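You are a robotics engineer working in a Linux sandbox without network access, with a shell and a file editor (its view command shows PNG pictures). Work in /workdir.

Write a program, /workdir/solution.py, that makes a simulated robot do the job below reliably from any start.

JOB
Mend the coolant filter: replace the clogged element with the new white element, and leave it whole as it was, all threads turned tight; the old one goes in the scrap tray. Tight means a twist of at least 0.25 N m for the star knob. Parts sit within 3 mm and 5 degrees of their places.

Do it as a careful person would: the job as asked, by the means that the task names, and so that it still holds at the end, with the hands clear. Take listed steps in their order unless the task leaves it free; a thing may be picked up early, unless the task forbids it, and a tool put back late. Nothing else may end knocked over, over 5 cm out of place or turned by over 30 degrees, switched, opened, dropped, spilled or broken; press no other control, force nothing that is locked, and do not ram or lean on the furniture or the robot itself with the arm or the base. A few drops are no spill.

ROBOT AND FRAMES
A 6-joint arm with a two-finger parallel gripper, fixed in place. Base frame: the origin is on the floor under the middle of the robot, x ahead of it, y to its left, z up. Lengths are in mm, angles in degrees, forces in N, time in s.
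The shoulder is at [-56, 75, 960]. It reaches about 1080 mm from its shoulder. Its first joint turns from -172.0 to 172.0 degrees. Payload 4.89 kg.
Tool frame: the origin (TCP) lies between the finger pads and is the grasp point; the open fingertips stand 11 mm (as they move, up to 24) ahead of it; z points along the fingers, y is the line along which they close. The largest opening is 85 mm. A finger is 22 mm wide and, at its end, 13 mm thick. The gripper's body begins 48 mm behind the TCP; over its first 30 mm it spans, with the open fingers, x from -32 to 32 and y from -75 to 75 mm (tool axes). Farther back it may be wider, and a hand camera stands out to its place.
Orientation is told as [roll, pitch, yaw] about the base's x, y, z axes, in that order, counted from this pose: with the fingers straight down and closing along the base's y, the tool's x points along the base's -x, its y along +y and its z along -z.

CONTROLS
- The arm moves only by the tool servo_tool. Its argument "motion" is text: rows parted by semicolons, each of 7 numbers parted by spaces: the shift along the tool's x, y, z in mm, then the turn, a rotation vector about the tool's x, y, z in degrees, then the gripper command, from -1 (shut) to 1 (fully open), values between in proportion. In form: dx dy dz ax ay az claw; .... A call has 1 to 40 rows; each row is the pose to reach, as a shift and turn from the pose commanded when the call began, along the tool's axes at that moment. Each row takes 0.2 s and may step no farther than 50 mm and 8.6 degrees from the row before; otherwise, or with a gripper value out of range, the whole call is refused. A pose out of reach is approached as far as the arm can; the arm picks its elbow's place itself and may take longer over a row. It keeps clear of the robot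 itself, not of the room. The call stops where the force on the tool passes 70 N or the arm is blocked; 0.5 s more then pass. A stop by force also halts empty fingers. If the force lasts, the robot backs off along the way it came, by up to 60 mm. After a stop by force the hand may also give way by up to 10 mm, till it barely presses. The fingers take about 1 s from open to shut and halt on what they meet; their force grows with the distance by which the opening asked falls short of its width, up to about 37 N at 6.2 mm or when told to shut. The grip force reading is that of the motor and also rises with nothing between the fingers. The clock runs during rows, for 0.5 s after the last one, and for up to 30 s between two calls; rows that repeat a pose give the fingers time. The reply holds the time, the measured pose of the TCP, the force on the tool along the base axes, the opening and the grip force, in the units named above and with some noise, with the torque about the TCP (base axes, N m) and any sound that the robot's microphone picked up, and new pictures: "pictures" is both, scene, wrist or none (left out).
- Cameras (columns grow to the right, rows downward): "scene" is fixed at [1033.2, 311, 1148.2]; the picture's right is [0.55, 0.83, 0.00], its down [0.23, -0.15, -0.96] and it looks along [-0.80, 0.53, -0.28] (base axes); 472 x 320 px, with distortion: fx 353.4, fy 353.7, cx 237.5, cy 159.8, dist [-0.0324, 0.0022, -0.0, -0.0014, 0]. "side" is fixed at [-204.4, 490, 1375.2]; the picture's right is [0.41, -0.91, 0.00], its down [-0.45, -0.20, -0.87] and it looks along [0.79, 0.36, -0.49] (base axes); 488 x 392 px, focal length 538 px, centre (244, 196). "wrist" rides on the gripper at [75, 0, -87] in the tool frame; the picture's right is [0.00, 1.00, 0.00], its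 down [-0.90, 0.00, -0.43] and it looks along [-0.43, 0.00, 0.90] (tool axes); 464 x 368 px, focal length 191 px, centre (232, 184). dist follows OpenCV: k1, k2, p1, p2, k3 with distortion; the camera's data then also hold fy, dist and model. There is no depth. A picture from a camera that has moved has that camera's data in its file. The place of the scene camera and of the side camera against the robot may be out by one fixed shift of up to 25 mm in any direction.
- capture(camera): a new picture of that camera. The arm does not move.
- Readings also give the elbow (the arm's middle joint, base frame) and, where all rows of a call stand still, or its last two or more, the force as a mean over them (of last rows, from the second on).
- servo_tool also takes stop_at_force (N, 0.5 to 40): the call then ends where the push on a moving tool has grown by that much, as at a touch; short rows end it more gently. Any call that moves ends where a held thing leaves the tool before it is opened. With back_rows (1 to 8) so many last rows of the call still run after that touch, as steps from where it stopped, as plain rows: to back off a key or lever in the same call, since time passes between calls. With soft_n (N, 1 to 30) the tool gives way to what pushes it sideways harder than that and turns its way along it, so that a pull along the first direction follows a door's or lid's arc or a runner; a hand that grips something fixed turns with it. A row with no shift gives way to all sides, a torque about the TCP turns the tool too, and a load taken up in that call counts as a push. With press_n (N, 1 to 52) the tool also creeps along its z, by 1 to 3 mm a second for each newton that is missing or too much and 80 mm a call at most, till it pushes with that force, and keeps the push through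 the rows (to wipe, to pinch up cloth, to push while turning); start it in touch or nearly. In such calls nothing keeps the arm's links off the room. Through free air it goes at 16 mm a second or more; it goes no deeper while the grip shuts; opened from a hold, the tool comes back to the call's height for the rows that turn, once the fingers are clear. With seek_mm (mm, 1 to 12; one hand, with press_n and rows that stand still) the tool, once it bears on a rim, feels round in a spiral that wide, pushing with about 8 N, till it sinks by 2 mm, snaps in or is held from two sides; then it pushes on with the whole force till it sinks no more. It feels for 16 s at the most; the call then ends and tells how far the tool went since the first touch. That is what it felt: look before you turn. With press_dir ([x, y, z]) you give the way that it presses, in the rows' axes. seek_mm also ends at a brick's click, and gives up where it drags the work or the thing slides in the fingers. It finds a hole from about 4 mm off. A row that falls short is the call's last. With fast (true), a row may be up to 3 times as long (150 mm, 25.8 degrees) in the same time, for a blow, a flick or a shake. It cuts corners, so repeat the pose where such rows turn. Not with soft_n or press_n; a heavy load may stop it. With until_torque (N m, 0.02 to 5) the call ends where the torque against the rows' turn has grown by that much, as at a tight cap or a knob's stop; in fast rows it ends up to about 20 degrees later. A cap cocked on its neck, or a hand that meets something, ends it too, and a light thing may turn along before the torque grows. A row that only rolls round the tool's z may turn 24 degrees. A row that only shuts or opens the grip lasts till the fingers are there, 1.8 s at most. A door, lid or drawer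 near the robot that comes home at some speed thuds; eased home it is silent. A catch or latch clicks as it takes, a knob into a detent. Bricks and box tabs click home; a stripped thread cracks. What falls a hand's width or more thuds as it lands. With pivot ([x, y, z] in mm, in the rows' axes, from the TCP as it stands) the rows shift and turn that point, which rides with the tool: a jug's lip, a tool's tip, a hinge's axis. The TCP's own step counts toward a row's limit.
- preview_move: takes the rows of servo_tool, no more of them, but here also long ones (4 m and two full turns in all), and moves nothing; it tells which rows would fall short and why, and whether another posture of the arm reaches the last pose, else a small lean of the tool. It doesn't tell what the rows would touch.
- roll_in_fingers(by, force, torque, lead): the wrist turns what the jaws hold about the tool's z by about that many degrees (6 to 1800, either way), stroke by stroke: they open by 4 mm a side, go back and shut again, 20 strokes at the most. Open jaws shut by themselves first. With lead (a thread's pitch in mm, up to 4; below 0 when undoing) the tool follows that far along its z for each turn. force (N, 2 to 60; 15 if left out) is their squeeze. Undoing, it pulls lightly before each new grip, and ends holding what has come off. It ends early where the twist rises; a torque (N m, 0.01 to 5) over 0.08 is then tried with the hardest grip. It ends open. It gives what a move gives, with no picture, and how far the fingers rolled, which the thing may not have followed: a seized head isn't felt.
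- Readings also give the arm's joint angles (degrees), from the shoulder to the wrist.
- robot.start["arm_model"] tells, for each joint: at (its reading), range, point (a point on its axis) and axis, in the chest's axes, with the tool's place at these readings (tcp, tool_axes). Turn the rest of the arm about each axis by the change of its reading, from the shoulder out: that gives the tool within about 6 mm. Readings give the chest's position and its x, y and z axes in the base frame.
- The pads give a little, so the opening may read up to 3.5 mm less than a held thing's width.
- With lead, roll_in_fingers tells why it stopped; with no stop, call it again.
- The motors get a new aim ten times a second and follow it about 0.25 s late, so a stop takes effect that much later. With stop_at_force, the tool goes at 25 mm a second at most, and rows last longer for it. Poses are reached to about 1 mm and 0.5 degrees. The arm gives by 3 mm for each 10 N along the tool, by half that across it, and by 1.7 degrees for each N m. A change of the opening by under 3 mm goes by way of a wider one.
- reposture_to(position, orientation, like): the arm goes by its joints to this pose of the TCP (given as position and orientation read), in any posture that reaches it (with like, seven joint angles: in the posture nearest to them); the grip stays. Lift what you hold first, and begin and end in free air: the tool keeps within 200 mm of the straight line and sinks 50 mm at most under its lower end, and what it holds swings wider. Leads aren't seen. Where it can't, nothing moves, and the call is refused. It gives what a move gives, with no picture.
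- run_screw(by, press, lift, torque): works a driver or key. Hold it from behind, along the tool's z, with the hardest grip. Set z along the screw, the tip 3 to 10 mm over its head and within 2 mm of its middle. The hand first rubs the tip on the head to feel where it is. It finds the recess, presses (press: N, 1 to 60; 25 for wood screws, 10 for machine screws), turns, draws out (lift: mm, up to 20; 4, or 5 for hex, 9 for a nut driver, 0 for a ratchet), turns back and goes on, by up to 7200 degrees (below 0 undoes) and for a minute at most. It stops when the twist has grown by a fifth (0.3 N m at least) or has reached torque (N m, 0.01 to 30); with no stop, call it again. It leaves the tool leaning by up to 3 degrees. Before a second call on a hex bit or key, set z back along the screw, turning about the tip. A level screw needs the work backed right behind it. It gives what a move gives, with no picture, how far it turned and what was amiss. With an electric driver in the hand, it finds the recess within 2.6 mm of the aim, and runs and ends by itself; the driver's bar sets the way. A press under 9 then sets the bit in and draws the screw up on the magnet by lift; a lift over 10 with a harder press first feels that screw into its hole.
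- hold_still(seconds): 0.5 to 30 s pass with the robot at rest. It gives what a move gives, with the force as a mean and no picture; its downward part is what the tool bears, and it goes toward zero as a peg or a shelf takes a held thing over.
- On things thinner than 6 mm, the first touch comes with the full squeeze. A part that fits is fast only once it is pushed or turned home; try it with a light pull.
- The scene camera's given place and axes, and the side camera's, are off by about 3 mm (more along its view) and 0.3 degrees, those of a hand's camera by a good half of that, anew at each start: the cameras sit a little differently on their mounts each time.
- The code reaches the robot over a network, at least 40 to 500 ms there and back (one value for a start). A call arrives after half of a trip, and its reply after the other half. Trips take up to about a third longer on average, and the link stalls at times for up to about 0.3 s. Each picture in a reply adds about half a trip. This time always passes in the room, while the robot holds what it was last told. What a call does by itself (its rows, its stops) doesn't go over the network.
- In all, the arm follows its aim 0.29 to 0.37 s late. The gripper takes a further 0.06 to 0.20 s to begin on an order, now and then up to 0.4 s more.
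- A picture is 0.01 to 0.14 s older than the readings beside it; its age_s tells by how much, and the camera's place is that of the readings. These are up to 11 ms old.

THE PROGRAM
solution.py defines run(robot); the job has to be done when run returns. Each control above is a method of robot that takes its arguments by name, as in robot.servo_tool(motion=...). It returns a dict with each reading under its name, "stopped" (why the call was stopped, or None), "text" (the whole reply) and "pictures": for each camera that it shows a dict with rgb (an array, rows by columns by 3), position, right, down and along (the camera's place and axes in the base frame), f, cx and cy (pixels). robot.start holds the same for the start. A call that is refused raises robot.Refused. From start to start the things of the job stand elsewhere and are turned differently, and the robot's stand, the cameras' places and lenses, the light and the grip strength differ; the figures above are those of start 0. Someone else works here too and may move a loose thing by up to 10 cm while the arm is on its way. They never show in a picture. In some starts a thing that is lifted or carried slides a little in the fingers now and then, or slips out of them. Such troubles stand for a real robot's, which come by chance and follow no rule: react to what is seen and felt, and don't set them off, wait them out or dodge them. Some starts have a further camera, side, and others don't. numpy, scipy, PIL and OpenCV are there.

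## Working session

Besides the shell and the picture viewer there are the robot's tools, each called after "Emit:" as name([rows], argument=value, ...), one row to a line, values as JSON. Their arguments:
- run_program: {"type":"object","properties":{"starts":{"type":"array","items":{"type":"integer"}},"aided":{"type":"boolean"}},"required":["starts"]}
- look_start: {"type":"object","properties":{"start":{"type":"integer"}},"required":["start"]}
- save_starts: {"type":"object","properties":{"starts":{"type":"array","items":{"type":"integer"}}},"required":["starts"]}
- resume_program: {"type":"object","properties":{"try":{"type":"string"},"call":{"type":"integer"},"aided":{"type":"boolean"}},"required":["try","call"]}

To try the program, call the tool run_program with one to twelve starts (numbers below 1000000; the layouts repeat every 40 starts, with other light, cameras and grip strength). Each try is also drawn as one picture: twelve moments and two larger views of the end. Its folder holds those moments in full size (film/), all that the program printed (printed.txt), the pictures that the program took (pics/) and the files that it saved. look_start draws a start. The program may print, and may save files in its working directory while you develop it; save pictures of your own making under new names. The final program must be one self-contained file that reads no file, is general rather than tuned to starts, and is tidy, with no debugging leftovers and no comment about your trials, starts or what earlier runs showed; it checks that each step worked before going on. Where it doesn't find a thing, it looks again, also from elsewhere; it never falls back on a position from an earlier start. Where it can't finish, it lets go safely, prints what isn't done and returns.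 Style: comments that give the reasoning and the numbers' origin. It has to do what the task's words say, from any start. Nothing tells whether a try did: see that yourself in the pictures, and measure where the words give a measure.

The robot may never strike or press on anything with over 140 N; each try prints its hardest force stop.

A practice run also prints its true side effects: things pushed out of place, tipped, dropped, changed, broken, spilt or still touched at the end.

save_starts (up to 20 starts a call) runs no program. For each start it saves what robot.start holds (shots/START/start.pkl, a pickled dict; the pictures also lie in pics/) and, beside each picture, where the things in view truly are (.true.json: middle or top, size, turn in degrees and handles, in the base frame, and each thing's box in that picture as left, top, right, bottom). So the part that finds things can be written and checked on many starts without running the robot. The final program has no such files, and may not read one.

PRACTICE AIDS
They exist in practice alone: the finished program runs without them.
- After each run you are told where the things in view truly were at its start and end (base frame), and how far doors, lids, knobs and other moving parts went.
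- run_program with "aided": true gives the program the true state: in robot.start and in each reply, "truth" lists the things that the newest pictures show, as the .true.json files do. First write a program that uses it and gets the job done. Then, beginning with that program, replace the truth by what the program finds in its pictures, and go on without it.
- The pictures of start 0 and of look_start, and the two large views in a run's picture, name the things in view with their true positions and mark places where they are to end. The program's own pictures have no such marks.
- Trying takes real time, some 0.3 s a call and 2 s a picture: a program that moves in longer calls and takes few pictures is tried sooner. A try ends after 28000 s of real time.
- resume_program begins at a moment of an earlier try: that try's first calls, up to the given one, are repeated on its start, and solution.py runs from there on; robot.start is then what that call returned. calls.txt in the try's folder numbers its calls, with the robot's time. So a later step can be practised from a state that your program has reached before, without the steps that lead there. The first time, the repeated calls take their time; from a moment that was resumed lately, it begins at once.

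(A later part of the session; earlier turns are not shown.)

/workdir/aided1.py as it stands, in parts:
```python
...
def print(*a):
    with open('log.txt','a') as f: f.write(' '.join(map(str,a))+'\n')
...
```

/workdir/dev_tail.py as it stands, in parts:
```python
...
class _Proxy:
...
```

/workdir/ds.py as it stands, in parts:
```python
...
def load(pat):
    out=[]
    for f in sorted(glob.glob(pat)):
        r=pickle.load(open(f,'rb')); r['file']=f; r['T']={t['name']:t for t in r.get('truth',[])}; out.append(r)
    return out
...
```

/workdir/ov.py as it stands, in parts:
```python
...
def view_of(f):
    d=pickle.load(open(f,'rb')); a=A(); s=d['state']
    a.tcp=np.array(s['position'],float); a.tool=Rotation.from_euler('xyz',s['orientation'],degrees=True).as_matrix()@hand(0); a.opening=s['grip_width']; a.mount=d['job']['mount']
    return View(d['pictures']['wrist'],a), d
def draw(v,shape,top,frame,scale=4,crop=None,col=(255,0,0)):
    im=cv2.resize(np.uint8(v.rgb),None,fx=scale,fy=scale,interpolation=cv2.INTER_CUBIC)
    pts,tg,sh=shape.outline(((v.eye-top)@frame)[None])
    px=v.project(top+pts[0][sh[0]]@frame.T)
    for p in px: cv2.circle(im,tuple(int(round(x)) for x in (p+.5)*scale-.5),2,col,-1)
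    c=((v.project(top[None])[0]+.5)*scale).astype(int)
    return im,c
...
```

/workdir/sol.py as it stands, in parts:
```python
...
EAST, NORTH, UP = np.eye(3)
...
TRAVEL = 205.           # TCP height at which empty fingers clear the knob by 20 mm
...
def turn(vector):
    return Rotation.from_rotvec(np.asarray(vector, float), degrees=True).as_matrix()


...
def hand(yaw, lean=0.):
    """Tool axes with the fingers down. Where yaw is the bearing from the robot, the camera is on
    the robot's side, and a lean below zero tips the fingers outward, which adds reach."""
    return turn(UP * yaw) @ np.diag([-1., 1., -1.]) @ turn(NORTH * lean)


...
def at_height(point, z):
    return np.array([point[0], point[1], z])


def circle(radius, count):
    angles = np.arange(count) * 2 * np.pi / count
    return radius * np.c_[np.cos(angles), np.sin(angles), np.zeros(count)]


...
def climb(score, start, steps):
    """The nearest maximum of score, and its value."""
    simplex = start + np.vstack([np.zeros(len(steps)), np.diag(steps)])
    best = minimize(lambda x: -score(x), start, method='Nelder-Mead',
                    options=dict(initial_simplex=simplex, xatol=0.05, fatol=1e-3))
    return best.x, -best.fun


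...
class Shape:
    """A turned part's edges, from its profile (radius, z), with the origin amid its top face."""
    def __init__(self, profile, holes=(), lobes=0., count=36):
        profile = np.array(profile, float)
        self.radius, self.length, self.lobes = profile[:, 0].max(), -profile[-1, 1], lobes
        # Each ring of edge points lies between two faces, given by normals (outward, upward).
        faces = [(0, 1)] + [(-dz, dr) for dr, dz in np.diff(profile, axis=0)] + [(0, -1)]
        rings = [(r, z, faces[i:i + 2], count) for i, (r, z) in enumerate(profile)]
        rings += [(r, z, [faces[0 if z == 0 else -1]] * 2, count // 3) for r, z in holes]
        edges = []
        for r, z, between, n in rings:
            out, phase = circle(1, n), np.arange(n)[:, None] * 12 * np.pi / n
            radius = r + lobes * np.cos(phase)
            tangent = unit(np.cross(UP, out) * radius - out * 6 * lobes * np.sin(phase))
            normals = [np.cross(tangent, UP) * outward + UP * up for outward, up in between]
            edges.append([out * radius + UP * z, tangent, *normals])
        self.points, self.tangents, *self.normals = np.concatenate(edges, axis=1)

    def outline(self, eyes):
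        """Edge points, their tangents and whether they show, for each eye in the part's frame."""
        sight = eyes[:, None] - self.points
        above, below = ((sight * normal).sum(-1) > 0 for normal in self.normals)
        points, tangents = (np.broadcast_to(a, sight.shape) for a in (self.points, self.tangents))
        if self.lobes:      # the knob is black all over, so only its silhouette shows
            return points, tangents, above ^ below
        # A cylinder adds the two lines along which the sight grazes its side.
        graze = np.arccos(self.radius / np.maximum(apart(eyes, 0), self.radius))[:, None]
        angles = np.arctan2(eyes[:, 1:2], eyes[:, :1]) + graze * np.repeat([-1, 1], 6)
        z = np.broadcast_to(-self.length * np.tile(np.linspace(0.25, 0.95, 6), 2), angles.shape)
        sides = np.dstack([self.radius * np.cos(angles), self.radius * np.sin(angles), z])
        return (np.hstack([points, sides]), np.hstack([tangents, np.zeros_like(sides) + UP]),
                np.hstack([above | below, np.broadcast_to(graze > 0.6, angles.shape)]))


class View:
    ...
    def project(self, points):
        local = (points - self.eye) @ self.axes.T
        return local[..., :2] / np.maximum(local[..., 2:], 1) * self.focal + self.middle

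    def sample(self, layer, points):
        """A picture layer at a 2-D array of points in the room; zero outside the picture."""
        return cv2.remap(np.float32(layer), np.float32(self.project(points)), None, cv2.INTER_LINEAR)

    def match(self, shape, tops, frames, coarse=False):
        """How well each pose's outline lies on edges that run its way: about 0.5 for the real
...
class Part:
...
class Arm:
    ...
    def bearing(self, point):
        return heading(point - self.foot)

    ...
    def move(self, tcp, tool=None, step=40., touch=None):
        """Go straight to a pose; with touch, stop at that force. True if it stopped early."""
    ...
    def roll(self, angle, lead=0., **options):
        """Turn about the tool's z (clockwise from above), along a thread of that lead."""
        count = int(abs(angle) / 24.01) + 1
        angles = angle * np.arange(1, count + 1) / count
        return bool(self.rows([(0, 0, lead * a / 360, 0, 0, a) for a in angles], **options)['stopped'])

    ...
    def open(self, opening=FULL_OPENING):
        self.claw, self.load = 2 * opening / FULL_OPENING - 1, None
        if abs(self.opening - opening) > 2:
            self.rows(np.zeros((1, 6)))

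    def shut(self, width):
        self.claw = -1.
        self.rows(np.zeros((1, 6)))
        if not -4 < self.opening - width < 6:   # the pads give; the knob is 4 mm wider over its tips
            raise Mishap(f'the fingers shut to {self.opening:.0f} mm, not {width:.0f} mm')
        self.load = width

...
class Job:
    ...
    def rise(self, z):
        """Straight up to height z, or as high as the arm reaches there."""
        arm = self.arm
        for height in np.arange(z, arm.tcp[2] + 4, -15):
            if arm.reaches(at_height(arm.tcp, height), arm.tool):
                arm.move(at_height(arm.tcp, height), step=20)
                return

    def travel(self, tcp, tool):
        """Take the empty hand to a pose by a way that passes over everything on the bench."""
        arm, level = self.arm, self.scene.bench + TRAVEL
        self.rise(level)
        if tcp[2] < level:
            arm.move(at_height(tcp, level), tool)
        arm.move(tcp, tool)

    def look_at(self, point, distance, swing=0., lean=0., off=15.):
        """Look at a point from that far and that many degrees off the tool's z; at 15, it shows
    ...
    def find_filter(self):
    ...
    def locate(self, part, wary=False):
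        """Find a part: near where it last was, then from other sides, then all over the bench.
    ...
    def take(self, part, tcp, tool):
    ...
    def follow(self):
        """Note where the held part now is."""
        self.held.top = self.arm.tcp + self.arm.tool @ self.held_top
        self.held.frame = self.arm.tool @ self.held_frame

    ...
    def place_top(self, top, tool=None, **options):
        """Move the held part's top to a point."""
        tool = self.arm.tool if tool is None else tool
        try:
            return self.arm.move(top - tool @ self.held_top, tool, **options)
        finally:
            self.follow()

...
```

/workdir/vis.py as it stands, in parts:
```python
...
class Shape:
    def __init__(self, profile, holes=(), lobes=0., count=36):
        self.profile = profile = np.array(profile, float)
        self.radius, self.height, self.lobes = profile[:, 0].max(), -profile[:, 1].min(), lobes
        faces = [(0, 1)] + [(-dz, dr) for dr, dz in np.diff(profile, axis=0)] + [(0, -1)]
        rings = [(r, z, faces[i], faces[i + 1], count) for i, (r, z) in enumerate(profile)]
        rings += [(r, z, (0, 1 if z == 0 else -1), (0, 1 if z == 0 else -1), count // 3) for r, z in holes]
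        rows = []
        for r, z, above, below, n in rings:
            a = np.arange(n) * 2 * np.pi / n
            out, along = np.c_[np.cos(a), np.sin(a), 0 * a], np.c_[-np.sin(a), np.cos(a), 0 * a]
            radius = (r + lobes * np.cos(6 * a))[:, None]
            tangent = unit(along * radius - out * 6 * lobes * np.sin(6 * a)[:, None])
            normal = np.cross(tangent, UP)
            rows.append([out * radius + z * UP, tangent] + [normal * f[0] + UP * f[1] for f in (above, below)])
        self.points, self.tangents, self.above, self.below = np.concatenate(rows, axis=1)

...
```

Emit:
run_program(starts=[20008,21049,22090,23131,24172,25213,26254,27296,28338,29379,30420,31463])

```text
start 20008: the program ran to its end; ended at 575 s after 264 calls; force stops 0; side effects: none; picture: runs/032_start20008/film.png
truly, at the start (base frame, mm): white element middle [354.0, 589.0, 776.0], turned 150.0 degrees; filter canister middle [530.0, 645.0, 827.0], turned 0.0 degrees; star knob middle [530.0, 645.0, 887.0], turned 0.0 degrees; filter scrap tray top [700.0, 655.0, 744.0], turned 0.0 degrees
truly, at the end (base frame, mm): white element middle [531.0, 644.0, 822.0], turned 140.0 degrees; filter canister middle [530.0, 645.0, 827.0], turned -162.0 degrees; star knob middle [530.0, 645.0, 887.0], turned 141.0 degrees; clogged element middle [696.0, 657.0, 780.0], turned -8.0 degrees; filter scrap tray top [700.0, 655.0, 744.0], turned 0.0 degrees; scrap tray middle [700.0, 655.0, 755.0], turned 0.0 degrees; yellow-ringed collet middle [615.0, 845.0, 760.0], turned -2.0 degrees; red-ringed collet middle [375.0, 785.0, 760.0], turned -2.0 degrees
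The canister: it slipped out of the fingers; looking again.
The star knob: it is no longer where it was; looking again.
The filter is mended; the knob was tightened with 0.42 N m.

start 21049: the program ran to its end; ended at 478 s after 229 calls; force stops 0; side effects: none; picture: runs/032_start21049/film.png
truly, at the start (base frame, mm): white element middle [445.0, 814.0, 776.0], turned -105.0 degrees; filter canister middle [430.0, 645.0, 827.0], turned 0.0 degrees; star knob middle [430.0, 645.0, 887.0], turned 0.0 degrees; filter scrap tray top [600.0, 655.0, 744.0], turned 0.0 degrees; green air tube middle [68.0, 662.0, 743.0]; black air tube middle [140.0, 657.0, 743.0]; green tube plug middle [49.0, 791.0, 747.0], turned 0.0 degrees; green tube plug middle [87.0, 791.0, 747.0], turned 0.0 degrees
truly, at the end (base frame, mm): white element middle [430.0, 646.0, 822.0], turned -108.0 degrees; filter canister middle [430.0, 645.0, 827.0], turned 0.0 degrees; star knob middle [430.0, 645.0, 887.0], turned -154.0 degrees; clogged element middle [598.0, 660.0, 780.0], turned -20.0 degrees; filter scrap tray top [600.0, 655.0, 744.0], turned 0.0 degrees; scrap tray middle [600.0, 655.0, 755.0], turned 0.0 degrees; yellow-ringed collet middle [515.0, 845.0, 760.0], turned -2.0 degrees
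The star knob: it is no longer where it was; looking again.
The filter is mended; the knob was tightened with 0.40 N m.

start 22090: the program ran to its end; ended at 400 s after 214 calls; force stops 0; side effects: none; picture: runs/032_start22090/film.png
truly, at the start (base frame, mm): white element middle [252.0, 749.0, 776.0], turned 4.0 degrees; filter canister middle [380.0, 695.0, 827.0], turned 0.0 degrees; star knob middle [380.0, 695.0, 887.0], turned 0.0 degrees; filter scrap tray top [550.0, 705.0, 744.0], turned 0.0 degrees
truly, at the end (base frame, mm): white element middle [381.0, 696.0, 822.0], turned 9.0 degrees; filter canister middle [380.0, 694.0, 827.0], turned 0.0 degrees; star knob middle [380.0, 695.0, 887.0], turned -149.0 degrees; clogged element middle [549.0, 706.0, 780.0], turned -10.0 degrees; filter scrap tray top [550.0, 705.0, 744.0], turned 0.0 degrees; scrap tray middle [550.0, 705.0, 755.0], turned 0.0 degrees; yellow-ringed collet middle [465.0, 895.0, 760.0], turned -2.0 degrees
The filter is mended; the knob was tightened with 0.41 N m.

start 23131: the program ran to its end; ended at 418 s after 217 calls; force stops 0; side effects: none; picture: runs/032_start23131/film.png
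truly, at the start (base frame, mm): white element middle [212.0, 622.0, 776.0], turned -172.0 degrees; filter canister middle [380.0, 645.0, 827.0], turned 0.0 degrees; star knob middle [380.0, 645.0, 887.0], turned 0.0 degrees; filter scrap tray top [550.0, 655.0, 744.0], turned 0.0 degrees; black air tube middle [90.0, 657.0, 743.0]; red-ringed collet middle [225.0, 785.0, 760.0], turned -2.0 degrees; green air tube middle [18.0, 662.0, 743.0]
truly, at the end (base frame, mm): white element middle [380.0, 645.0, 822.0], turned -169.0 degrees; filter canister middle [379.0, 645.0, 827.0], turned -2.0 degrees; star knob middle [380.0, 645.0, 887.0], turned -167.0 degrees; clogged element middle [548.0, 660.0, 780.0], turned -10.0 degrees; filter scrap tray top [550.0, 655.0, 744.0], turned 0.0 degrees; scrap tray middle [550.0, 655.0, 755.0], turned 0.0 degrees; yellow-ringed collet middle [465.0, 845.0, 760.0], turned -2.0 degrees
The filter is mended; the knob was tightened with 0.44 N m.

start 24172: the program ran to its end; ended at 477 s after 217 calls; force stops 0; side effects: none; picture: runs/032_start24172/film.png
truly, at the start (base frame, mm): white element middle [287.0, 588.0, 776.0], turned 48.0 degrees; filter canister middle [430.0, 645.0, 827.0], turned 0.0 degrees; star knob middle [430.0, 645.0, 887.0], turned 0.0 degrees; filter scrap tray top [600.0, 655.0, 744.0], turned 0.0 degrees
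truly, at the end (base frame, mm): white element middle [430.0, 646.0, 822.0], turned 53.0 degrees; filter canister middle [431.0, 644.0, 827.0], turned -1.0 degrees; star knob middle [430.0, 645.0, 887.0], turned -49.0 degrees; clogged element middle [596.0, 659.0, 780.0], turned -9.0 degrees; filter scrap tray top [600.0, 655.0, 744.0], turned 0.0 degrees; scrap tray middle [600.0, 655.0, 755.0], turned 0.0 degrees; yellow-ringed collet middle [515.0, 845.0, 760.0], turned -2.0 degrees
The filter is mended; the knob was tightened with 0.44 N m.

start 25213: the program ran to its end; ended at 463 s after 216 calls; force stops 0; side effects: none; picture: runs/032_start25213/film.png
truly, at the start (base frame, mm): white element middle [387.0, 609.0, 776.0], turned -45.0 degrees; filter canister middle [380.0, 695.0, 827.0], turned 0.0 degrees; star knob middle [380.0, 695.0, 887.0], turned 0.0 degrees; filter scrap tray top [550.0, 705.0, 744.0], turned 0.0 degrees; black air tube middle [90.0, 707.0, 743.0]; green air tube middle [18.0, 712.0, 743.0]
truly, at the end (base frame, mm): white element middle [381.0, 696.0, 822.0], turned -42.0 degrees; filter canister middle [380.0, 694.0, 827.0], turned 3.0 degrees; star knob middle [380.0, 695.0, 887.0], turned -149.0 degrees; clogged element middle [548.0, 708.0, 780.0], turned -10.0 degrees; filter scrap tray top [550.0, 705.0, 744.0], turned 0.0 degrees; scrap tray middle [550.0, 705.0, 755.0], turned 0.0 degrees; yellow-ringed collet middle [465.0, 895.0, 760.0], turned -2.0 degrees
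The filter is mended; the knob was tightened with 0.46 N m.

start 26254: the program ran to its end; ended at 691 s after 303 calls; force stops 0; side effects: set collet tipped; set collet was pushed out of place; picture: runs/032_start26254/film.png
truly, at the start (base frame, mm): white element middle [264.0, 664.0, 776.0], turned -141.0 degrees; filter canister middle [380.0, 645.0, 827.0], turned 0.0 degrees; star knob middle [380.0, 645.0, 887.0], turned 0.0 degrees; filter scrap tray top [550.0, 655.0, 744.0], turned 0.0 degrees; green air tube middle [18.0, 662.0, 743.0]; black air tube middle [90.0, 657.0, 743.0]; green tube plug middle [-1.0, 791.0, 747.0], turned 0.0 degrees; green tube plug middle [37.0, 791.0, 747.0], turned 0.0 degrees; black tube plug middle [71.0, 791.0, 747.0], turned 0.0 degrees; black tube plug middle [109.0, 791.0, 747.0], turned 0.0 degrees
truly, at the end (base frame, mm): white element middle [379.0, 645.0, 822.0], turned -132.0 degrees; filter canister middle [380.0, 645.0, 827.0], turned 130.0 degrees; star knob middle [380.0, 645.0, 887.0], turned -151.0 degrees; clogged element middle [547.0, 657.0, 780.0], turned -15.0 degrees; filter scrap tray top [551.0, 656.0, 744.0], turned 0.0 degrees; scrap tray middle [551.0, 656.0, 755.0], turned 0.0 degrees; yellow-ringed collet middle [465.0, 845.0, 760.0], turned -2.0 degrees
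The canister: it slipped out of the fingers; looking again.
The canister: it slipped out of the fingers; looking again.
Looking for the canister: no pose gives that view.
Looking for the canister: no pose gives that view.
The filter is mended; the knob was tightened with 0.46 N m.

start 27296: the program ran to its end; ended at 420 s after 221 calls; force stops 0; side effects: none; picture: runs/032_start27296/film.png
truly, at the start (base frame, mm): white element middle [845.0, 72.0, 776.0], turned 102.0 degrees; filter canister middle [866.0, 188.0, 827.0], turned -45.0 degrees; star knob middle [866.0, 188.0, 887.0], turned -45.0 degrees; filter scrap tray top [993.0, 74.0, 744.0], turned -45.0 degrees
truly, at the end (base frame, mm): white element middle [865.0, 187.0, 822.0], turned 121.0 degrees; filter canister middle [866.0, 188.0, 827.0], turned -45.0 degrees; star knob middle [866.0, 188.0, 887.0], turned 159.0 degrees; clogged element middle [992.0, 79.0, 780.0], turned -52.0 degrees; filter scrap tray top [994.0, 74.0, 744.0], turned -45.0 degrees; scrap tray middle [994.0, 74.0, 755.0], turned -45.0 degrees; yellow-ringed collet middle [1068.0, 269.0, 760.0], turned -47.0 degrees
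The white element: it is no longer where it was; looking again.
The filter is mended; the knob was tightened with 0.42 N m.

start 28338: the program ran to its end; ended at 448 s after 214 calls; force stops 0; side effects: none; picture: runs/032_start28338/film.png
truly, at the start (base frame, mm): white element middle [480.0, 597.0, 776.0], turned -110.0 degrees; filter canister middle [530.0, 695.0, 827.0], turned 0.0 degrees; star knob middle [530.0, 695.0, 887.0], turned 0.0 degrees; filter scrap tray top [700.0, 705.0, 744.0], turned 0.0 degrees
truly, at the end (base frame, mm): white element middle [530.0, 696.0, 822.0], turned -109.0 degrees; filter canister middle [530.0, 696.0, 827.0], turned 1.0 degrees; star knob middle [530.0, 695.0, 887.0], turned 142.0 degrees; clogged element middle [697.0, 708.0, 780.0], turned -7.0 degrees; filter scrap tray top [700.0, 705.0, 744.0], turned 0.0 degrees; scrap tray middle [700.0, 705.0, 755.0], turned 0.0 degrees; yellow-ringed collet middle [615.0, 895.0, 760.0], turned -2.0 degrees; red-ringed collet middle [375.0, 835.0, 760.0], turned -2.0 degrees
The filter is mended; the knob was tightened with 0.45 N m.

start 29379: the program ran to its end; ended at 435 s after 221 calls; force stops 0; side effects: none; picture: runs/032_start29379/film.png
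truly, at the start (base frame, mm): white element middle [279.0, 815.0, 776.0], turned 124.0 degrees; filter canister middle [430.0, 745.0, 827.0], turned 0.0 degrees; star knob middle [430.0, 745.0, 887.0], turned 0.0 degrees; filter scrap tray top [600.0, 755.0, 744.0], turned 0.0 degrees
truly, at the end (base frame, mm): white element middle [431.0, 745.0, 822.0], turned 128.0 degrees; filter canister middle [430.0, 746.0, 827.0], turned -2.0 degrees; star knob middle [430.0, 745.0, 887.0], turned -152.0 degrees; clogged element middle [596.0, 758.0, 780.0], turned -15.0 degrees; filter scrap tray top [600.0, 755.0, 744.0], turned 0.0 degrees; scrap tray middle [600.0, 755.0, 755.0], turned 0.0 degrees; yellow-ringed collet middle [515.0, 945.0, 760.0], turned -2.0 degrees
The canister: it is no longer where it was; looking again.
The filter is mended; the knob was tightened with 0.45 N m.

start 30420: the program ran to its end; ended at 408 s after 218 calls; force stops 0; side effects: none; picture: runs/032_start30420/film.png
truly, at the start (base frame, mm): white element middle [311.0, 707.0, 776.0], turned -43.0 degrees; filter canister middle [480.0, 695.0, 827.0], turned 0.0 degrees; star knob middle [480.0, 695.0, 887.0], turned 0.0 degrees; filter scrap tray top [650.0, 705.0, 744.0], turned 0.0 degrees; green air tube middle [118.0, 712.0, 743.0]
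truly, at the end (base frame, mm): white element middle [480.0, 694.0, 822.0], turned -40.0 degrees; filter canister middle [480.0, 694.0, 827.0], turned 0.0 degrees; star knob middle [480.0, 695.0, 887.0], turned -155.0 degrees; clogged element middle [647.0, 705.0, 780.0], turned -8.0 degrees; filter scrap tray top [650.0, 705.0, 744.0], turned 0.0 degrees; scrap tray middle [650.0, 705.0, 755.0], turned 0.0 degrees; yellow-ringed collet middle [565.0, 895.0, 760.0], turned -2.0 degrees
The filter is mended; the knob was tightened with 0.43 N m.

start 31463: the program ran to its end; ended at 443 s after 221 calls; force stops 0; side effects: none; picture: runs/032_start31463/film.png
truly, at the start (base frame, mm): white element middle [713.0, -596.0, 776.0], turned -75.0 degrees; filter canister middle [645.0, -530.0, 827.0], turned -90.0 degrees; star knob middle [645.0, -530.0, 887.0], turned -90.0 degrees; filter scrap tray top [655.0, -700.0, 744.0], turned -90.0 degrees
truly, at the end (base frame, mm): white element middle [646.0, -530.0, 822.0], turned -45.0 degrees; filter canister middle [645.0, -529.0, 827.0], turned -87.0 degrees; star knob middle [645.0, -530.0, 887.0], turned 103.0 degrees; clogged element middle [658.0, -700.0, 780.0], turned -97.0 degrees; filter scrap tray top [655.0, -700.0, 744.0], turned -90.0 degrees; scrap tray middle [655.0, -700.0, 755.0], turned -90.0 degrees; yellow-ringed collet middle [845.0, -615.0, 760.0], turned -92.0 degrees; red-ringed collet middle [785.0, -375.0, 760.0], turned -92.0 degrees
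The canister: it is no longer where it was; looking again.
The filter is mended; the knob was tightened with 0.46 N m.
```

```bash
cd /workdir && ls runs/032_start26254; ls runs/032_start26254/pics | wc -l; sed -n 140,235p runs/032_start26254/calls.txt | cut -c1-200
```

```text
calls.txt
film
film.png
pics
printed.txt
solution.py
164
140 301.6 s servo_tool
141 304.3 s servo_tool
142 305.4 s servo_tool
143 307.9 s servo_tool
144 309.6 s servo_tool
145 310.7 s servo_tool
146 313.6 s servo_tool
147 315.3 s servo_tool
148 318.0 s servo_tool
149 319.3 s servo_tool
150 321.0 s servo_tool
151 322.1 s servo_tool
152 324.1 s servo_tool
153 329.3 s servo_tool
154 330.4 s servo_tool
155 336.8 s servo_tool
156 338.5 s servo_tool
157 340.0 s servo_tool
158 341.1 s servo_tool
159 342.4 s servo_tool
160 344.1 s servo_tool
161 346.0 s servo_tool
162 347.1 s servo_tool
163 351.1 s servo_tool
164 352.2 s servo_tool
165 355.3 s servo_tool
166 356.4 s servo_tool
167 362.1 s servo_tool
168 363.2 s servo_tool
169 367.7 s servo_tool
170 368.8 s servo_tool
171 373.9 s servo_tool
172 376.7 s servo_tool
173 377.8 s servo_tool
174 384.4 s servo_tool
175 389.3 s servo_tool
176 391.4 s servo_tool
177 392.9 s servo_tool
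178 395.8 s servo_tool
179 398.2 s servo_tool
180 401.6 s servo_tool
181 402.7 s servo_tool
182 403.9 s servo_tool
183 406.4 s servo_tool
184 407.5 s servo_tool
185 410.3 s servo_tool
186 414.0 s servo_tool
187 415.1 s servo_tool
188 416.8 s servo_tool
189 418.1 s servo_tool
190 420.6 s servo_tool
191 423.7 s servo_tool
192 424.8 s servo_tool
193 429.2 s servo_tool
194 430.3 s servo_tool
195 436.4 s servo_tool
196 437.7 s servo_tool
197 438.8 s servo_tool
198 447.4 s servo_tool
199 448.5 s servo_tool
200 452.6 s servo_tool
201 453.7 s servo_tool
202 458.8 s servo_tool
203 461.5 s servo_tool
204 462.6 s servo_tool
205 472.6 s servo_tool
206 475.4 s servo_tool
207 476.9 s servo_tool
208 479.8 s servo_tool
209 481.9 s servo_tool
210 485.4 s servo_tool
211 486.5 s servo_tool
212 491.8 s servo_tool
213 492.9 s servo_tool
214 495.0 s servo_tool
215 498.6 s servo_tool
216 499.7 s servo_tool
217 501.4 s servo_tool
218 503.1 s servo_tool
219 504.8 s servo_tool
220 506.9 s servo_tool
221 508.0 s servo_tool
222 510.3 s servo_tool
223 511.4 s servo_tool
224 515.4 s servo_tool
225 516.5 s servo_tool
226 521.6 s servo_tool
227 524.3 s servo_tool
228 525.4 s servo_tool
229 534.8 s servo_tool
230 536.1 s servo_tool
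231 537.2 s servo_tool
232 540.4 s servo_tool
233 542.6 s servo_tool
234 545.3 s servo_tool
235 546.4 s servo_tool
```

View /workdir/runs/032_start26254/film.png

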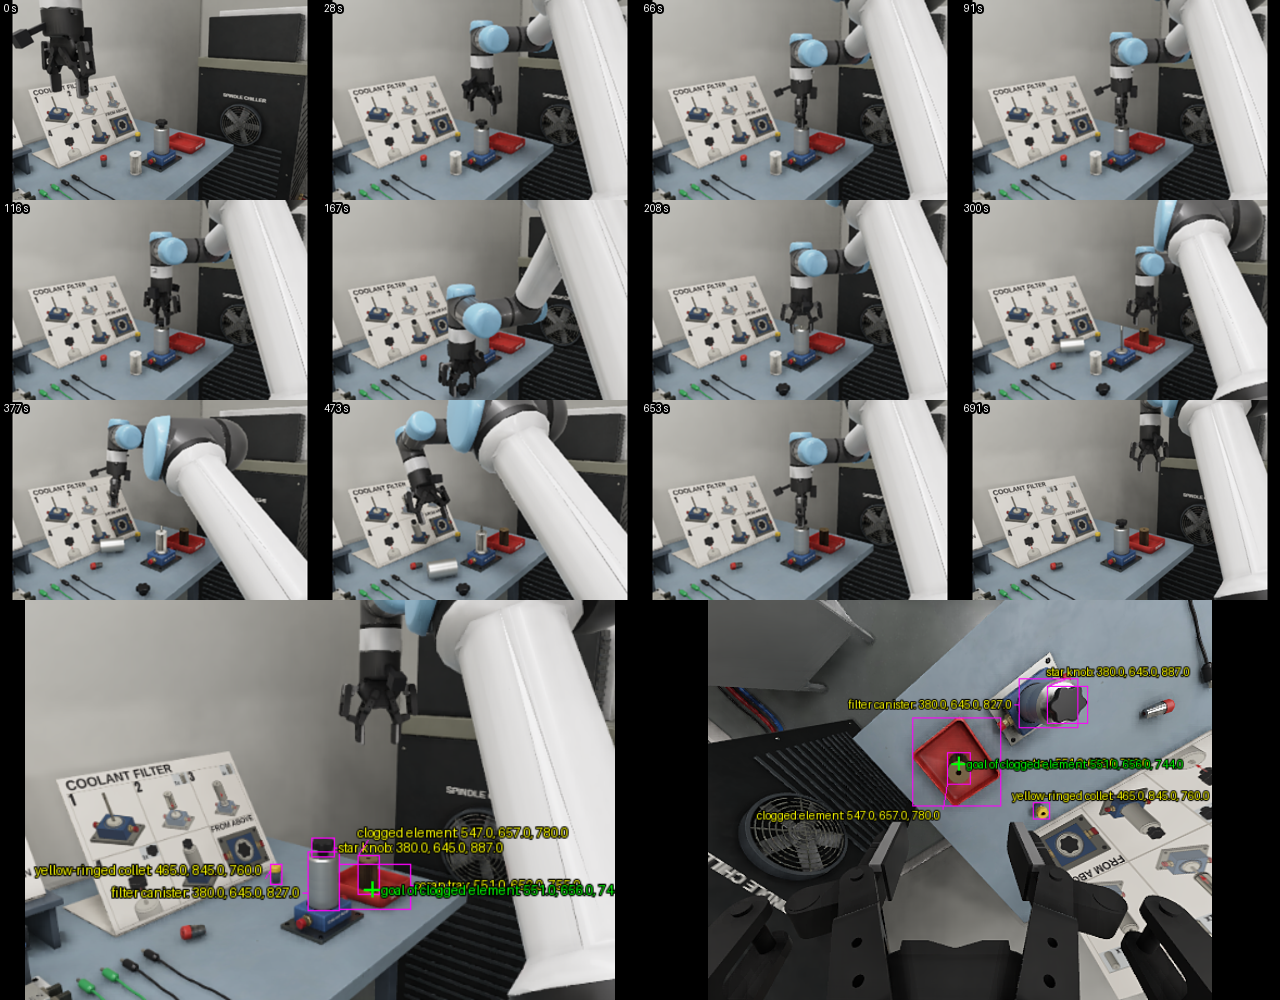

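```bash
cd /workdir && python - <<'EOF'
from ov import *
import glob
d=pickle.load(open('runs/030_start8/161_look_at.pkl','rb'))
for t in d['truth']: print(t)
ims=[]
for n,run in ((16,'030_start8'),(161,'030_start8'),(205,'030_start8'),(211,'030_start8'),(213,'030_start8'),(216,'030_start8'),(164,'030_start8'),(188,'030_start8')):
    f=glob.glob(f'runs/{run}/{n:03d}_*.pkl')[0]
    v,d=view_of(f)
    for nm in ('red-ringed','yellow-r'):
        T=[t for t in d['truth'] if nm in t['name']]
        if not T: ims.append(np.zeros((240,240,3),np.uint8)); continue
        c=v.project(np.array([T[0]['centre']]))[0]
        im=cv2.getRectSubPix(np.uint8(v.rgb),(48,48),(float(c[0]),float(c[1])))
        im=cv2.resize(im,None,fx=5,fy=5,interpolation=cv2.INTER_CUBIC); cv2.putText(im,str(n),(5,25),0,.8,(255,255,0),2); ims.append(im)
cv2.imwrite('v/m.png',np.vstack([np.hstack(ims[i:i+4]) for i in range(0,16,4)])[...,::-1])
EOF
```

```text
{'name': 'white element', 'centre': [531.0, 645.0, 822.0], 'size': [40.0, 40.0, 72.0], 'yaw': 140.0, 'tilt': 0, 'foot_top_z': [786.0, 858.0]}
{'name': 'filter canister', 'centre': [402.0, 749.0, 767.0], 'size': [56.0, 56.0, 94.0], 'yaw': -85.0, 'tilt': 90, 'foot_top_z': [733.0, 801.0]}
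{'name': 'star knob', 'centre': [610.0, 544.0, 753.0], 'size': [42.0, 38.0, 26.0], 'yaw': -105.0, 'tilt': 0, 'foot_top_z': [740.0, 766.0]}
{'name': 'filter scrap tray', 'top': [700.0, 655.0, 744.0], 'size': [112.0, 132.0], 'yaw': 0.0}
{'name': 'red-ringed collet', 'centre': [375.0, 786.0, 760.0], 'size': [24.0, 24.0, 40.0], 'yaw': -3.0, 'tilt': 0, 'foot_top_z': [740.0, 780.0]}
{'name': 'yellow-ringed collet', 'centre': [615.0, 845.0, 760.0], 'size': [24.0, 24.0, 40.0], 'yaw': -2.0, 'tilt': 0, 'foot_top_z': [740.0, 780.0]}
{'name': 'black tube plug', 'centre': [259.0, 791.0, 747.0], 'size': [14.0, 14.0, 44.0], 'yaw': 0.0, 'tilt': 90, 'foot_top_z': [740.0, 754.0]}
{'name': 'filter leaflet', 'centre': [519.0, 1021.0, 873.0], 'size': [420.0, 193.0, 265.0], 'yaw': -2.0, 'tilt': 0, 'foot_top_z': [740.0, 1005.0]}
{'name': 'black tube plug', 'centre': [221.0, 791.0, 747.0], 'size': [14.0, 14.0, 44.0], 'yaw': 0.0, 'tilt': 90, 'foot_top_z': [740.0, 754.0]}
{'name': 'black air tube', 'centre': [240.0, 657.0, 743.0], 'corners': [[254.0, 556.0, 742.0], [259.0, 770.0, 747.0], [221.0, 770.0, 747.0], [226.0, 556.0, 742.0]], 'top_z': 747.0}
{'name': 'green tube plug', 'centre': [187.0, 791.0, 747.0], 'size': [14.0, 14.0, 44.0], 'yaw': 0.0, 'tilt': 90, 'foot_top_z': [740.0, 754.0]}
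{'name': 'scrap tray', 'centre': [700.0, 655.0, 755.0], 'size': [120.0, 140.0, 30.0], 'yaw': 0.0, 'tilt': 0, 'foot_top_z': [740.0, 770.0]}
{'name': 'green air tube', 'centre': [168.0, 662.0, 743.0], 'corners': [[184.0, 570.0, 742.0], [187.0, 770.0, 747.0], [149.0, 770.0, 747.0], [157.0, 569.0, 742.0]], 'top_z': 747.0}
{'name': 'green tube plug', 'centre': [149.0, 791.0, 747.0], 'size': [14.0, 14.0, 44.0], 'yaw': 0.0, 'tilt': 90, 'foot_top_z': [740.0, 754.0]}
```

View /workdir/v/m.png

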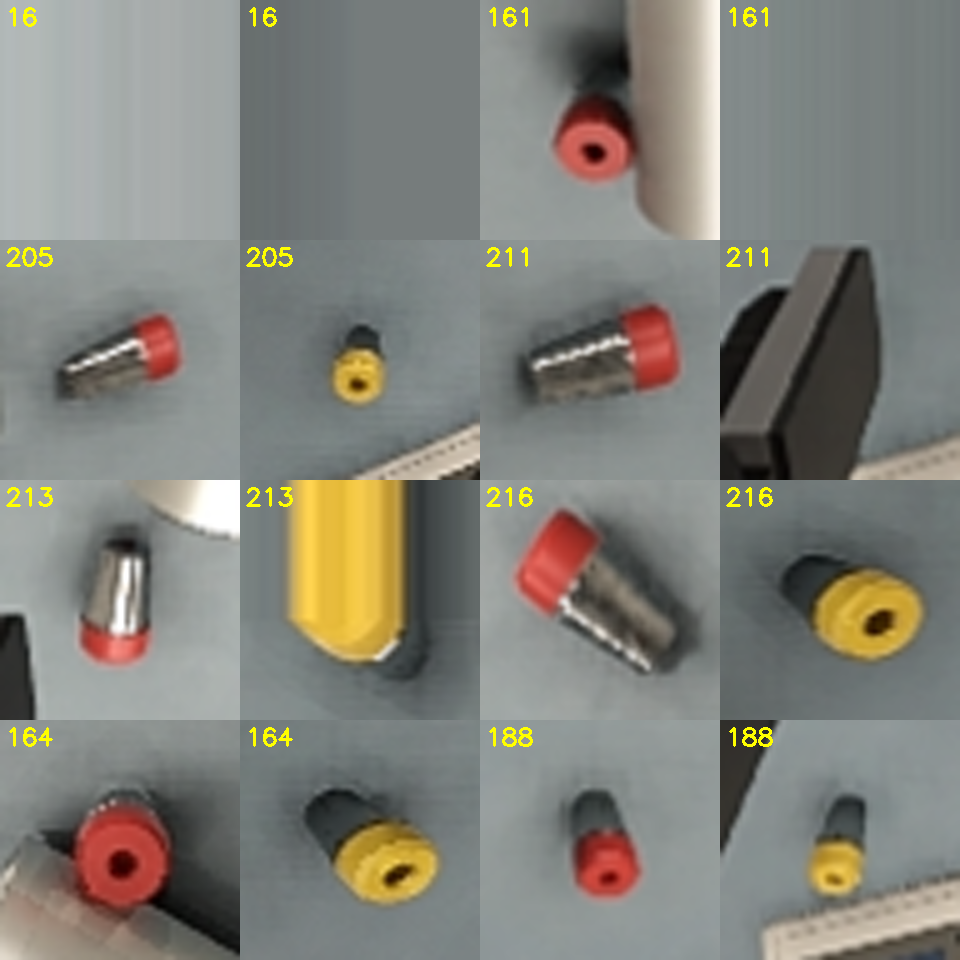

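```bash
cd /workdir && cat > exp_collet.py <<'EOF'


# ======== experiment: turn a collet, or lay it down and stand it up again (uses the truth)
def run(robot):
    job=Job(_Proxy(robot)); arm,scene=job.arm,job.scene
    job.find_filter(); job.locate(job.white)
    def truth():
        r=robot.capture(camera='wrist'); return [t for t in r['truth'] if 'red-ringed' in t['name']][0]
    t=truth(); home=at_height(np.array(t['centre']),scene.bench); print(t)
    shape=Shape([(10.5,0),(12,-2),(12,-12),(8.5,-40)],holes=[(3,0)])
    col=Part('collet',shape,40,24,40,-8,(83,),([-9,-9,-9],[9,9,9]),on_rod=False,top=home+UP*40)
    lay=abs(scene.axis[0]-380)<10
    tool=hand(arm.bearing(home)+(90 if lay else 0),-41.5 if lay else 0)
    arm.open(46)
    tcp=home+UP*34-(11 if lay else 14)*tool[:,2]
    job.travel(tcp+UP*50,tool); job.take(col,tcp,tool); print('width',arm.opening)
    if not lay:
        arm.move(tcp+UP*15); arm.roll(120); job.follow(); arm.move(tcp-UP*5,touch=3); arm.open(46); job.rise(scene.bench+TRAVEL)
        job.look_at(home,250); print(truth()); return
    job.rise(scene.bench+TRAVEL); job.follow()
    t2=hand(arm.bearing(home)+90,41.5); job.place_top(at_height(home,scene.bench+200),t2)
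    job.place_top(at_height(home,scene.bench+50)); job.place_top(at_height(home,scene.bench+3),touch=3); p=arm.tcp.copy(); arm.open(46); job.rise(scene.bench+TRAVEL)
    robot.hold_still(seconds=3); print('lying',truth())
    job.travel(p+UP*50,t2); arm.move(p+UP*1); arm.shut(24); job.rise(scene.bench+TRAVEL)
    arm.move(at_height(tcp,scene.bench+TRAVEL),tool); arm.move(tcp+UP*25); arm.move(tcp-UP*8,touch=3); arm.open(46); job.rise(scene.bench+TRAVEL)
    job.look_at(home,250); print(truth())
EOF
cat sol.py dev_tail.py exp_collet.py > solution.py
```

```text
(no output)
```

Emit:
run_program(starts=[9,14], aided=true)

```text
start 9: the program crashed; ended at 71 s after 29 calls; force stops 0; side effects: none; picture: runs/033_start9/film.png
truly, at the start (base frame, mm): white element middle [445.0, 814.0, 776.0], turned -105.0 degrees; filter canister middle [430.0, 645.0, 827.0], turned 0.0 degrees; star knob middle [430.0, 645.0, 887.0], turned 0.0 degrees; filter scrap tray top [600.0, 655.0, 744.0], turned 0.0 degrees
truly, at the end (base frame, mm): white element middle [445.0, 814.0, 776.0], turned -105.0 degrees; filter canister middle [430.0, 645.0, 827.0], turned 0.0 degrees; star knob middle [430.0, 645.0, 887.0], turned 0.0 degrees; filter scrap tray top [600.0, 655.0, 744.0], turned 0.0 degrees; red-ringed collet middle [274.0, 785.0, 760.0], turned -121.0 degrees; black tube plug middle [159.0, 791.0, 747.0], turned 0.0 degrees; black tube plug middle [121.0, 791.0, 747.0], turned 0.0 degrees; green tube plug middle [87.0, 791.0, 747.0], turned 0.0 degrees; black air tube middle [140.0, 657.0, 743.0]; green tube plug middle [49.0, 791.0, 747.0], turned 0.0 degrees; yellow-ringed collet middle [515.0, 845.0, 760.0], turned -2.0 degrees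; green air tube middle [68.0, 662.0, 743.0]; filter leaflet middle [505.0, 1020.0, 873.0], turned 6.0 degrees; scrap tray middle [600.0, 655.0, 755.0], turned 0.0 degrees
{'name': 'red-ringed collet', 'centre': [275.0, 785.0, 760.0], 'size': [24.0, 24.0, 40.0], 'yaw': -2.0, 'tilt': 0, 'foot_top_z': [740.0, 780.0]}
width 23.2
Traceback (most recent call last):
  File "solution.py", line 1286, in run
    job.look_at(home,250); print(truth()); return
    ~~~~~~~~~~~^^^^^^^^^^
  File "solution.py", line 727, in look_at
    raise Mishap('no pose gives that view')
<run_path>.Mishap: no pose gives that view

start 14: the program crashed; ended at 99 s after 42 calls; force stops 0; side effects: none; picture: runs/033_start14/film.png
truly, at the start (base frame, mm): white element middle [264.0, 664.0, 776.0], turned -141.0 degrees; filter canister middle [380.0, 645.0, 827.0], turned 0.0 degrees; star knob middle [380.0, 645.0, 887.0], turned 0.0 degrees; filter scrap tray top [550.0, 655.0, 744.0], turned 0.0 degrees
truly, at the end (base frame, mm): white element middle [264.0, 664.0, 776.0], turned -141.0 degrees; filter canister middle [380.0, 645.0, 827.0], turned 0.0 degrees; star knob middle [380.0, 645.0, 887.0], turned 0.0 degrees; filter scrap tray top [550.0, 655.0, 744.0], turned 0.0 degrees; red-ringed collet middle [220.0, 787.0, 760.0], turned 2.0 degrees; black tube plug middle [109.0, 791.0, 747.0], turned 0.0 degrees; filter leaflet middle [320.0, 992.0, 873.0], turned 1.0 degrees; black tube plug middle [71.0, 791.0, 747.0], turned 0.0 degrees; green tube plug middle [37.0, 791.0, 747.0], turned 0.0 degrees; black air tube middle [90.0, 657.0, 743.0]; yellow-ringed collet middle [465.0, 845.0, 760.0], turned -2.0 degrees; green tube plug middle [-1.0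, 791.0, 747.0], turned 0.0 degrees; green air tube middle [18.0, 662.0, 743.0]; scrap tray middle [550.0, 655.0, 755.0], turned 0.0 degrees
{'name': 'red-ringed collet', 'centre': [225.0, 785.0, 760.0], 'size': [24.0, 24.0, 40.0], 'yaw': -2.0, 'tilt': 0, 'foot_top_z': [740.0, 780.0]}
width 23.3
lying {'name': 'red-ringed collet', 'centre': [244.0, 781.0, 751.0], 'size': [24.0, 24.0, 40.0], 'yaw': 53.0, 'tilt': 83, 'foot_top_z': [733.0, 768.0]}
Traceback (most recent call last):
  File "solution.py", line 1293, in run
    job.look_at(home,250); print(truth())
    ~~~~~~~~~~~^^^^^^^^^^
  File "solution.py", line 727, in look_at
    raise Mishap('no pose gives that view')
<run_path>.Mishap: no pose gives that view
```

```bash
cd /workdir && cp sol_v6.py solution.py
```

```text
(no output)
```

```bash
cd /workdir && python - <<'EOF'
s=open('sol.py').read()
def rep(a,b):
    global s
    assert s.count(a)==1,(s.count(a),a)
    s=s.replace(a,b)
rep('''        profile = np.array(profile, float)
        self.radius''','''        self.profile = profile = np.array(profile, float)
        self.radius''')
rep('''        sides = np.dstack([self.radius * np.cos(angles), self.radius * np.sin(angles), z])
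''','''        radius = np.interp(-z, -self.profile[:, 1], self.profile[:, 0])
        sides = np.dstack([radius * np.cos(angles), radius * np.sin(angles), z])
''')
open('sol.py','w').write(s)
EOF
cat > t29.py <<'EOF'
from ov import *
import glob,re,json,collections
np.set_printoptions(suppress=True,precision=2,linewidth=200)
names=collections.Counter()
for f in glob.glob('shots/*/pics/*.true.json'):
    T=json.load(open(f)); T=T if isinstance(T,list) else T['things']
    for t in T:
        if 'collet' in t['name']: names[t['name'],tuple(t.get('size',()))]+=1
print(names)
data=[]; tints=collections.defaultdict(list)
for run in sorted(glob.glob('runs/03[01]_*')+glob.glob('runs/028_*')):
    for f in sorted(glob.glob(run+'/*look_at.pkl'))[8:]:
        v,d=view_of(f)
        if d['job']['tint'] is None: continue
        for t in d['truth']:
            if 'collet' not in t['name']: continue
            c=np.array(t['centre'])
            if v.sample(v.clear,c[None,None]+circle(30,8)[None]).min()<1: continue
            if t['tilt']==0:
                top=c+UP*20
                tints[t['name']].append(np.median(v.sample(v.tint,top[None,None]+circle(7,8)[None]),axis=1)[0]-d['job']['tint'])
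            if np.linalg.norm(v.eye-c)<350 and t['tilt']>45: data.append((v,c,t['yaw']))
for n,t in tints.items(): print(n,len(t)); print(np.quantile(t,[0.01,.05,.5,.95,.99],axis=0))
print(len(data))
def frame(yaw): return turn(turn(UP*yaw)@NORTH*83)
def score(sh):
    tot=0
    for v,c,yaw in data[:8]:
        best=max((climb(lambda x:v.match(sh,(c+frame(y+x[2])[:,2]*20+[x[0],x[1],0])[None],frame(y+x[2]))[0],np.zeros(3),[1,1,3])[1] for y in (yaw+90,yaw-90)))
        tot+=best
    return tot/len(data[:8])
for prof in ([(10.5,0),(12,-2),(12,-12),(8.5,-40)],[(10,0),(12,-2.5),(12,-11),(8,-40)],[(10,0),(12,-2.5),(12,-11),(7.5,-40)],[(10,0),(11.8,-2.5),(11.8,-10),(7.5,-40)],[(10,0),(11.8,-2.5),(11.8,-12),(7.5,-40)],[(11.5,0),(11.8,-11),(7.5,-40)],[(11.5,0),(11.5,-11),(7,-39)],[(11.5,0),(11.8,-11),(8.2,-39)]):
    print(prof,round(score(Shape(prof,holes=[(3,0)])),3))
EOF
python t29.py
```

```text
Counter({('red-ringed collet', (24.0, 24.0, 40.0)): 6, ('yellow-ringed collet', (24.0, 24.0, 40.0)): 3})
red-ringed collet 286
[[ 0.7  -0.49 -0.68]
 [ 0.85 -0.43 -0.58]
 [ 0.97 -0.38 -0.41]
 [ 1.11 -0.34 -0.28]
 [ 1.29 -0.27 -0.13]]
yellow-ringed collet 193
[[ 0.78  0.21 -0.28]
 [ 0.8   0.22 -0.25]
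 [ 0.88  0.25 -0.1 ]
 [ 1.12  0.35  0.02]
 [ 1.23  0.38  0.04]]
5
[(10.5, 0), (12, -2), (12, -12), (8.5, -40)] 0.29
[(10, 0), (12, -2.5), (12, -11), (8, -40)] 0.274
[(10, 0), (12, -2.5), (12, -11), (7.5, -40)] 0.278
[(10, 0), (11.8, -2.5), (11.8, -10), (7.5, -40)] 0.258
[(10, 0), (11.8, -2.5), (11.8, -12), (7.5, -40)] 0.287
[(11.5, 0), (11.8, -11), (7.5, -40)] 0.289
[(11.5, 0), (11.5, -11), (7, -39)] 0.276
[(11.5, 0), (11.8, -11), (8.2, -39)] 0.289
```

```bash
cd /workdir && cat > t30.py <<'EOF'
from ov import *
import glob
np.set_printoptions(suppress=True,precision=2,linewidth=200)
def frame(yaw): return turn(turn(UP*yaw)@NORTH*83)
data=[]
for n in (211,213,216,235,237,240,205,228):
    v,d=view_of(glob.glob(f'runs/030_start8/{n:03d}_*.pkl')[0]); t=[t for t in d['truth'] if 'red-r' in t['name']][0]; data.append((v,np.array(t['centre']),t['yaw']))
print(t)
def fit(sh,v,c):
    best=(-1,)
    for y in range(0,360,15):
        s=v.match(sh,(c+frame(y)[:,2]*20)[None],frame(y),True)[0]
        if s>best[0]: best=(s,y)
    y=best[1]
    x,s=climb(lambda x:v.match(sh,(c+frame(y+x[2])[:,2]*20+[x[0],x[1],0])[None],frame(y+x[2]))[0],np.zeros(3),[1,1,3])
    return s,c+frame(y+x[2])[:,2]*20+[x[0],x[1],0],frame(y+x[2]),y+x[2],x
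for prof,holes in (([(10.5,0),(12,-2),(12,-12),(8.5,-40)],[(3,0)]),([(11,0),(12,-11),(8,-40)],[(3,0)]),([(11.5,0),(11.5,-11),(8,-40)],[(3,0)]),([(11.5,0),(11.5,-10),(8,-40)],[(3,0)]),([(11.5,0),(11.5,-12),(8,-40)],[(3,0)]),([(11.5,0),(11.5,-11),(7,-40)],[(3,0)]),([(11,0),(11.5,-11),(8,-40)],[])):
    sh=Shape(prof,holes=holes); r=[fit(sh,v,c) for v,c,_ in data]; print(prof,np.array([x[0] for x in r]),np.array([x[3] for x in r]).round())
sh=Shape([(11.5,0),(11.5,-11),(8,-40)],holes=[(3,0)]); ims=[]
for v,c,_ in data:
    s,top,fr,_,_=fit(sh,v,c); im,_=draw(v,sh,top,fr,scale=8,col=(0,255,0)); p=(v.project(c[None])[0]+.5)*8
    ims.append(cv2.getRectSubPix(im,(320,320),(float(p[0]),float(p[1]))))
cv2.imwrite('v/m.png',np.vstack([np.hstack(ims[:4]),np.hstack(ims[4:])])[...,::-1])
EOF
python t30.py
```

```text
{'name': 'red-ringed collet', 'centre': [354.0, 791.0, 751.0], 'size': [24.0, 24.0, 40.0], 'yaw': 66.0, 'tilt': 83, 'foot_top_z': [733.0, 769.0]}
[(10.5, 0), (12, -2), (12, -12), (8.5, -40)] [0.24 0.38 0.29 0.19 0.34 0.25 0.15 0.22] [170. 174. 172. 169. 176. 173.  65. 160.]
[(11, 0), (12, -11), (8, -40)] [0.22 0.36 0.19 0.26 0.33 0.3  0.17 0.25] [176. 173. 282. 166. 175. 174.  58. 160.]
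[(11.5, 0), (11.5, -11), (8, -40)] [0.22 0.36 0.19 0.26 0.32 0.29 0.14 0.25] [178. 172. 282. 167. 175. 175.  58. 160.]
[(11.5, 0), (11.5, -10), (8, -40)] [0.12 0.35 0.18 0.29 0.32 0.26 0.15 0.25] [ 69. 171.  72. 168. 175. 175.  60. 160.]
[(11.5, 0), (11.5, -12), (8, -40)] [0.23 0.36 0.25 0.23 0.31 0.3  0.16 0.26] [177. 171. 280. 169. 175. 175.  58. 160.]
[(11.5, 0), (11.5, -11), (7, -40)] [0.24 0.36 0.23 0.29 0.34 0.29 0.17 0.29] [178. 176. 289. 168. 173. 173.  57. 161.]
[(11, 0), (11.5, -11), (8, -40)] [0.23 0.36 0.24 0.26 0.32 0.32 0.16 0.25] [177. 172. 280. 167. 176. 173.  57. 160.]
```

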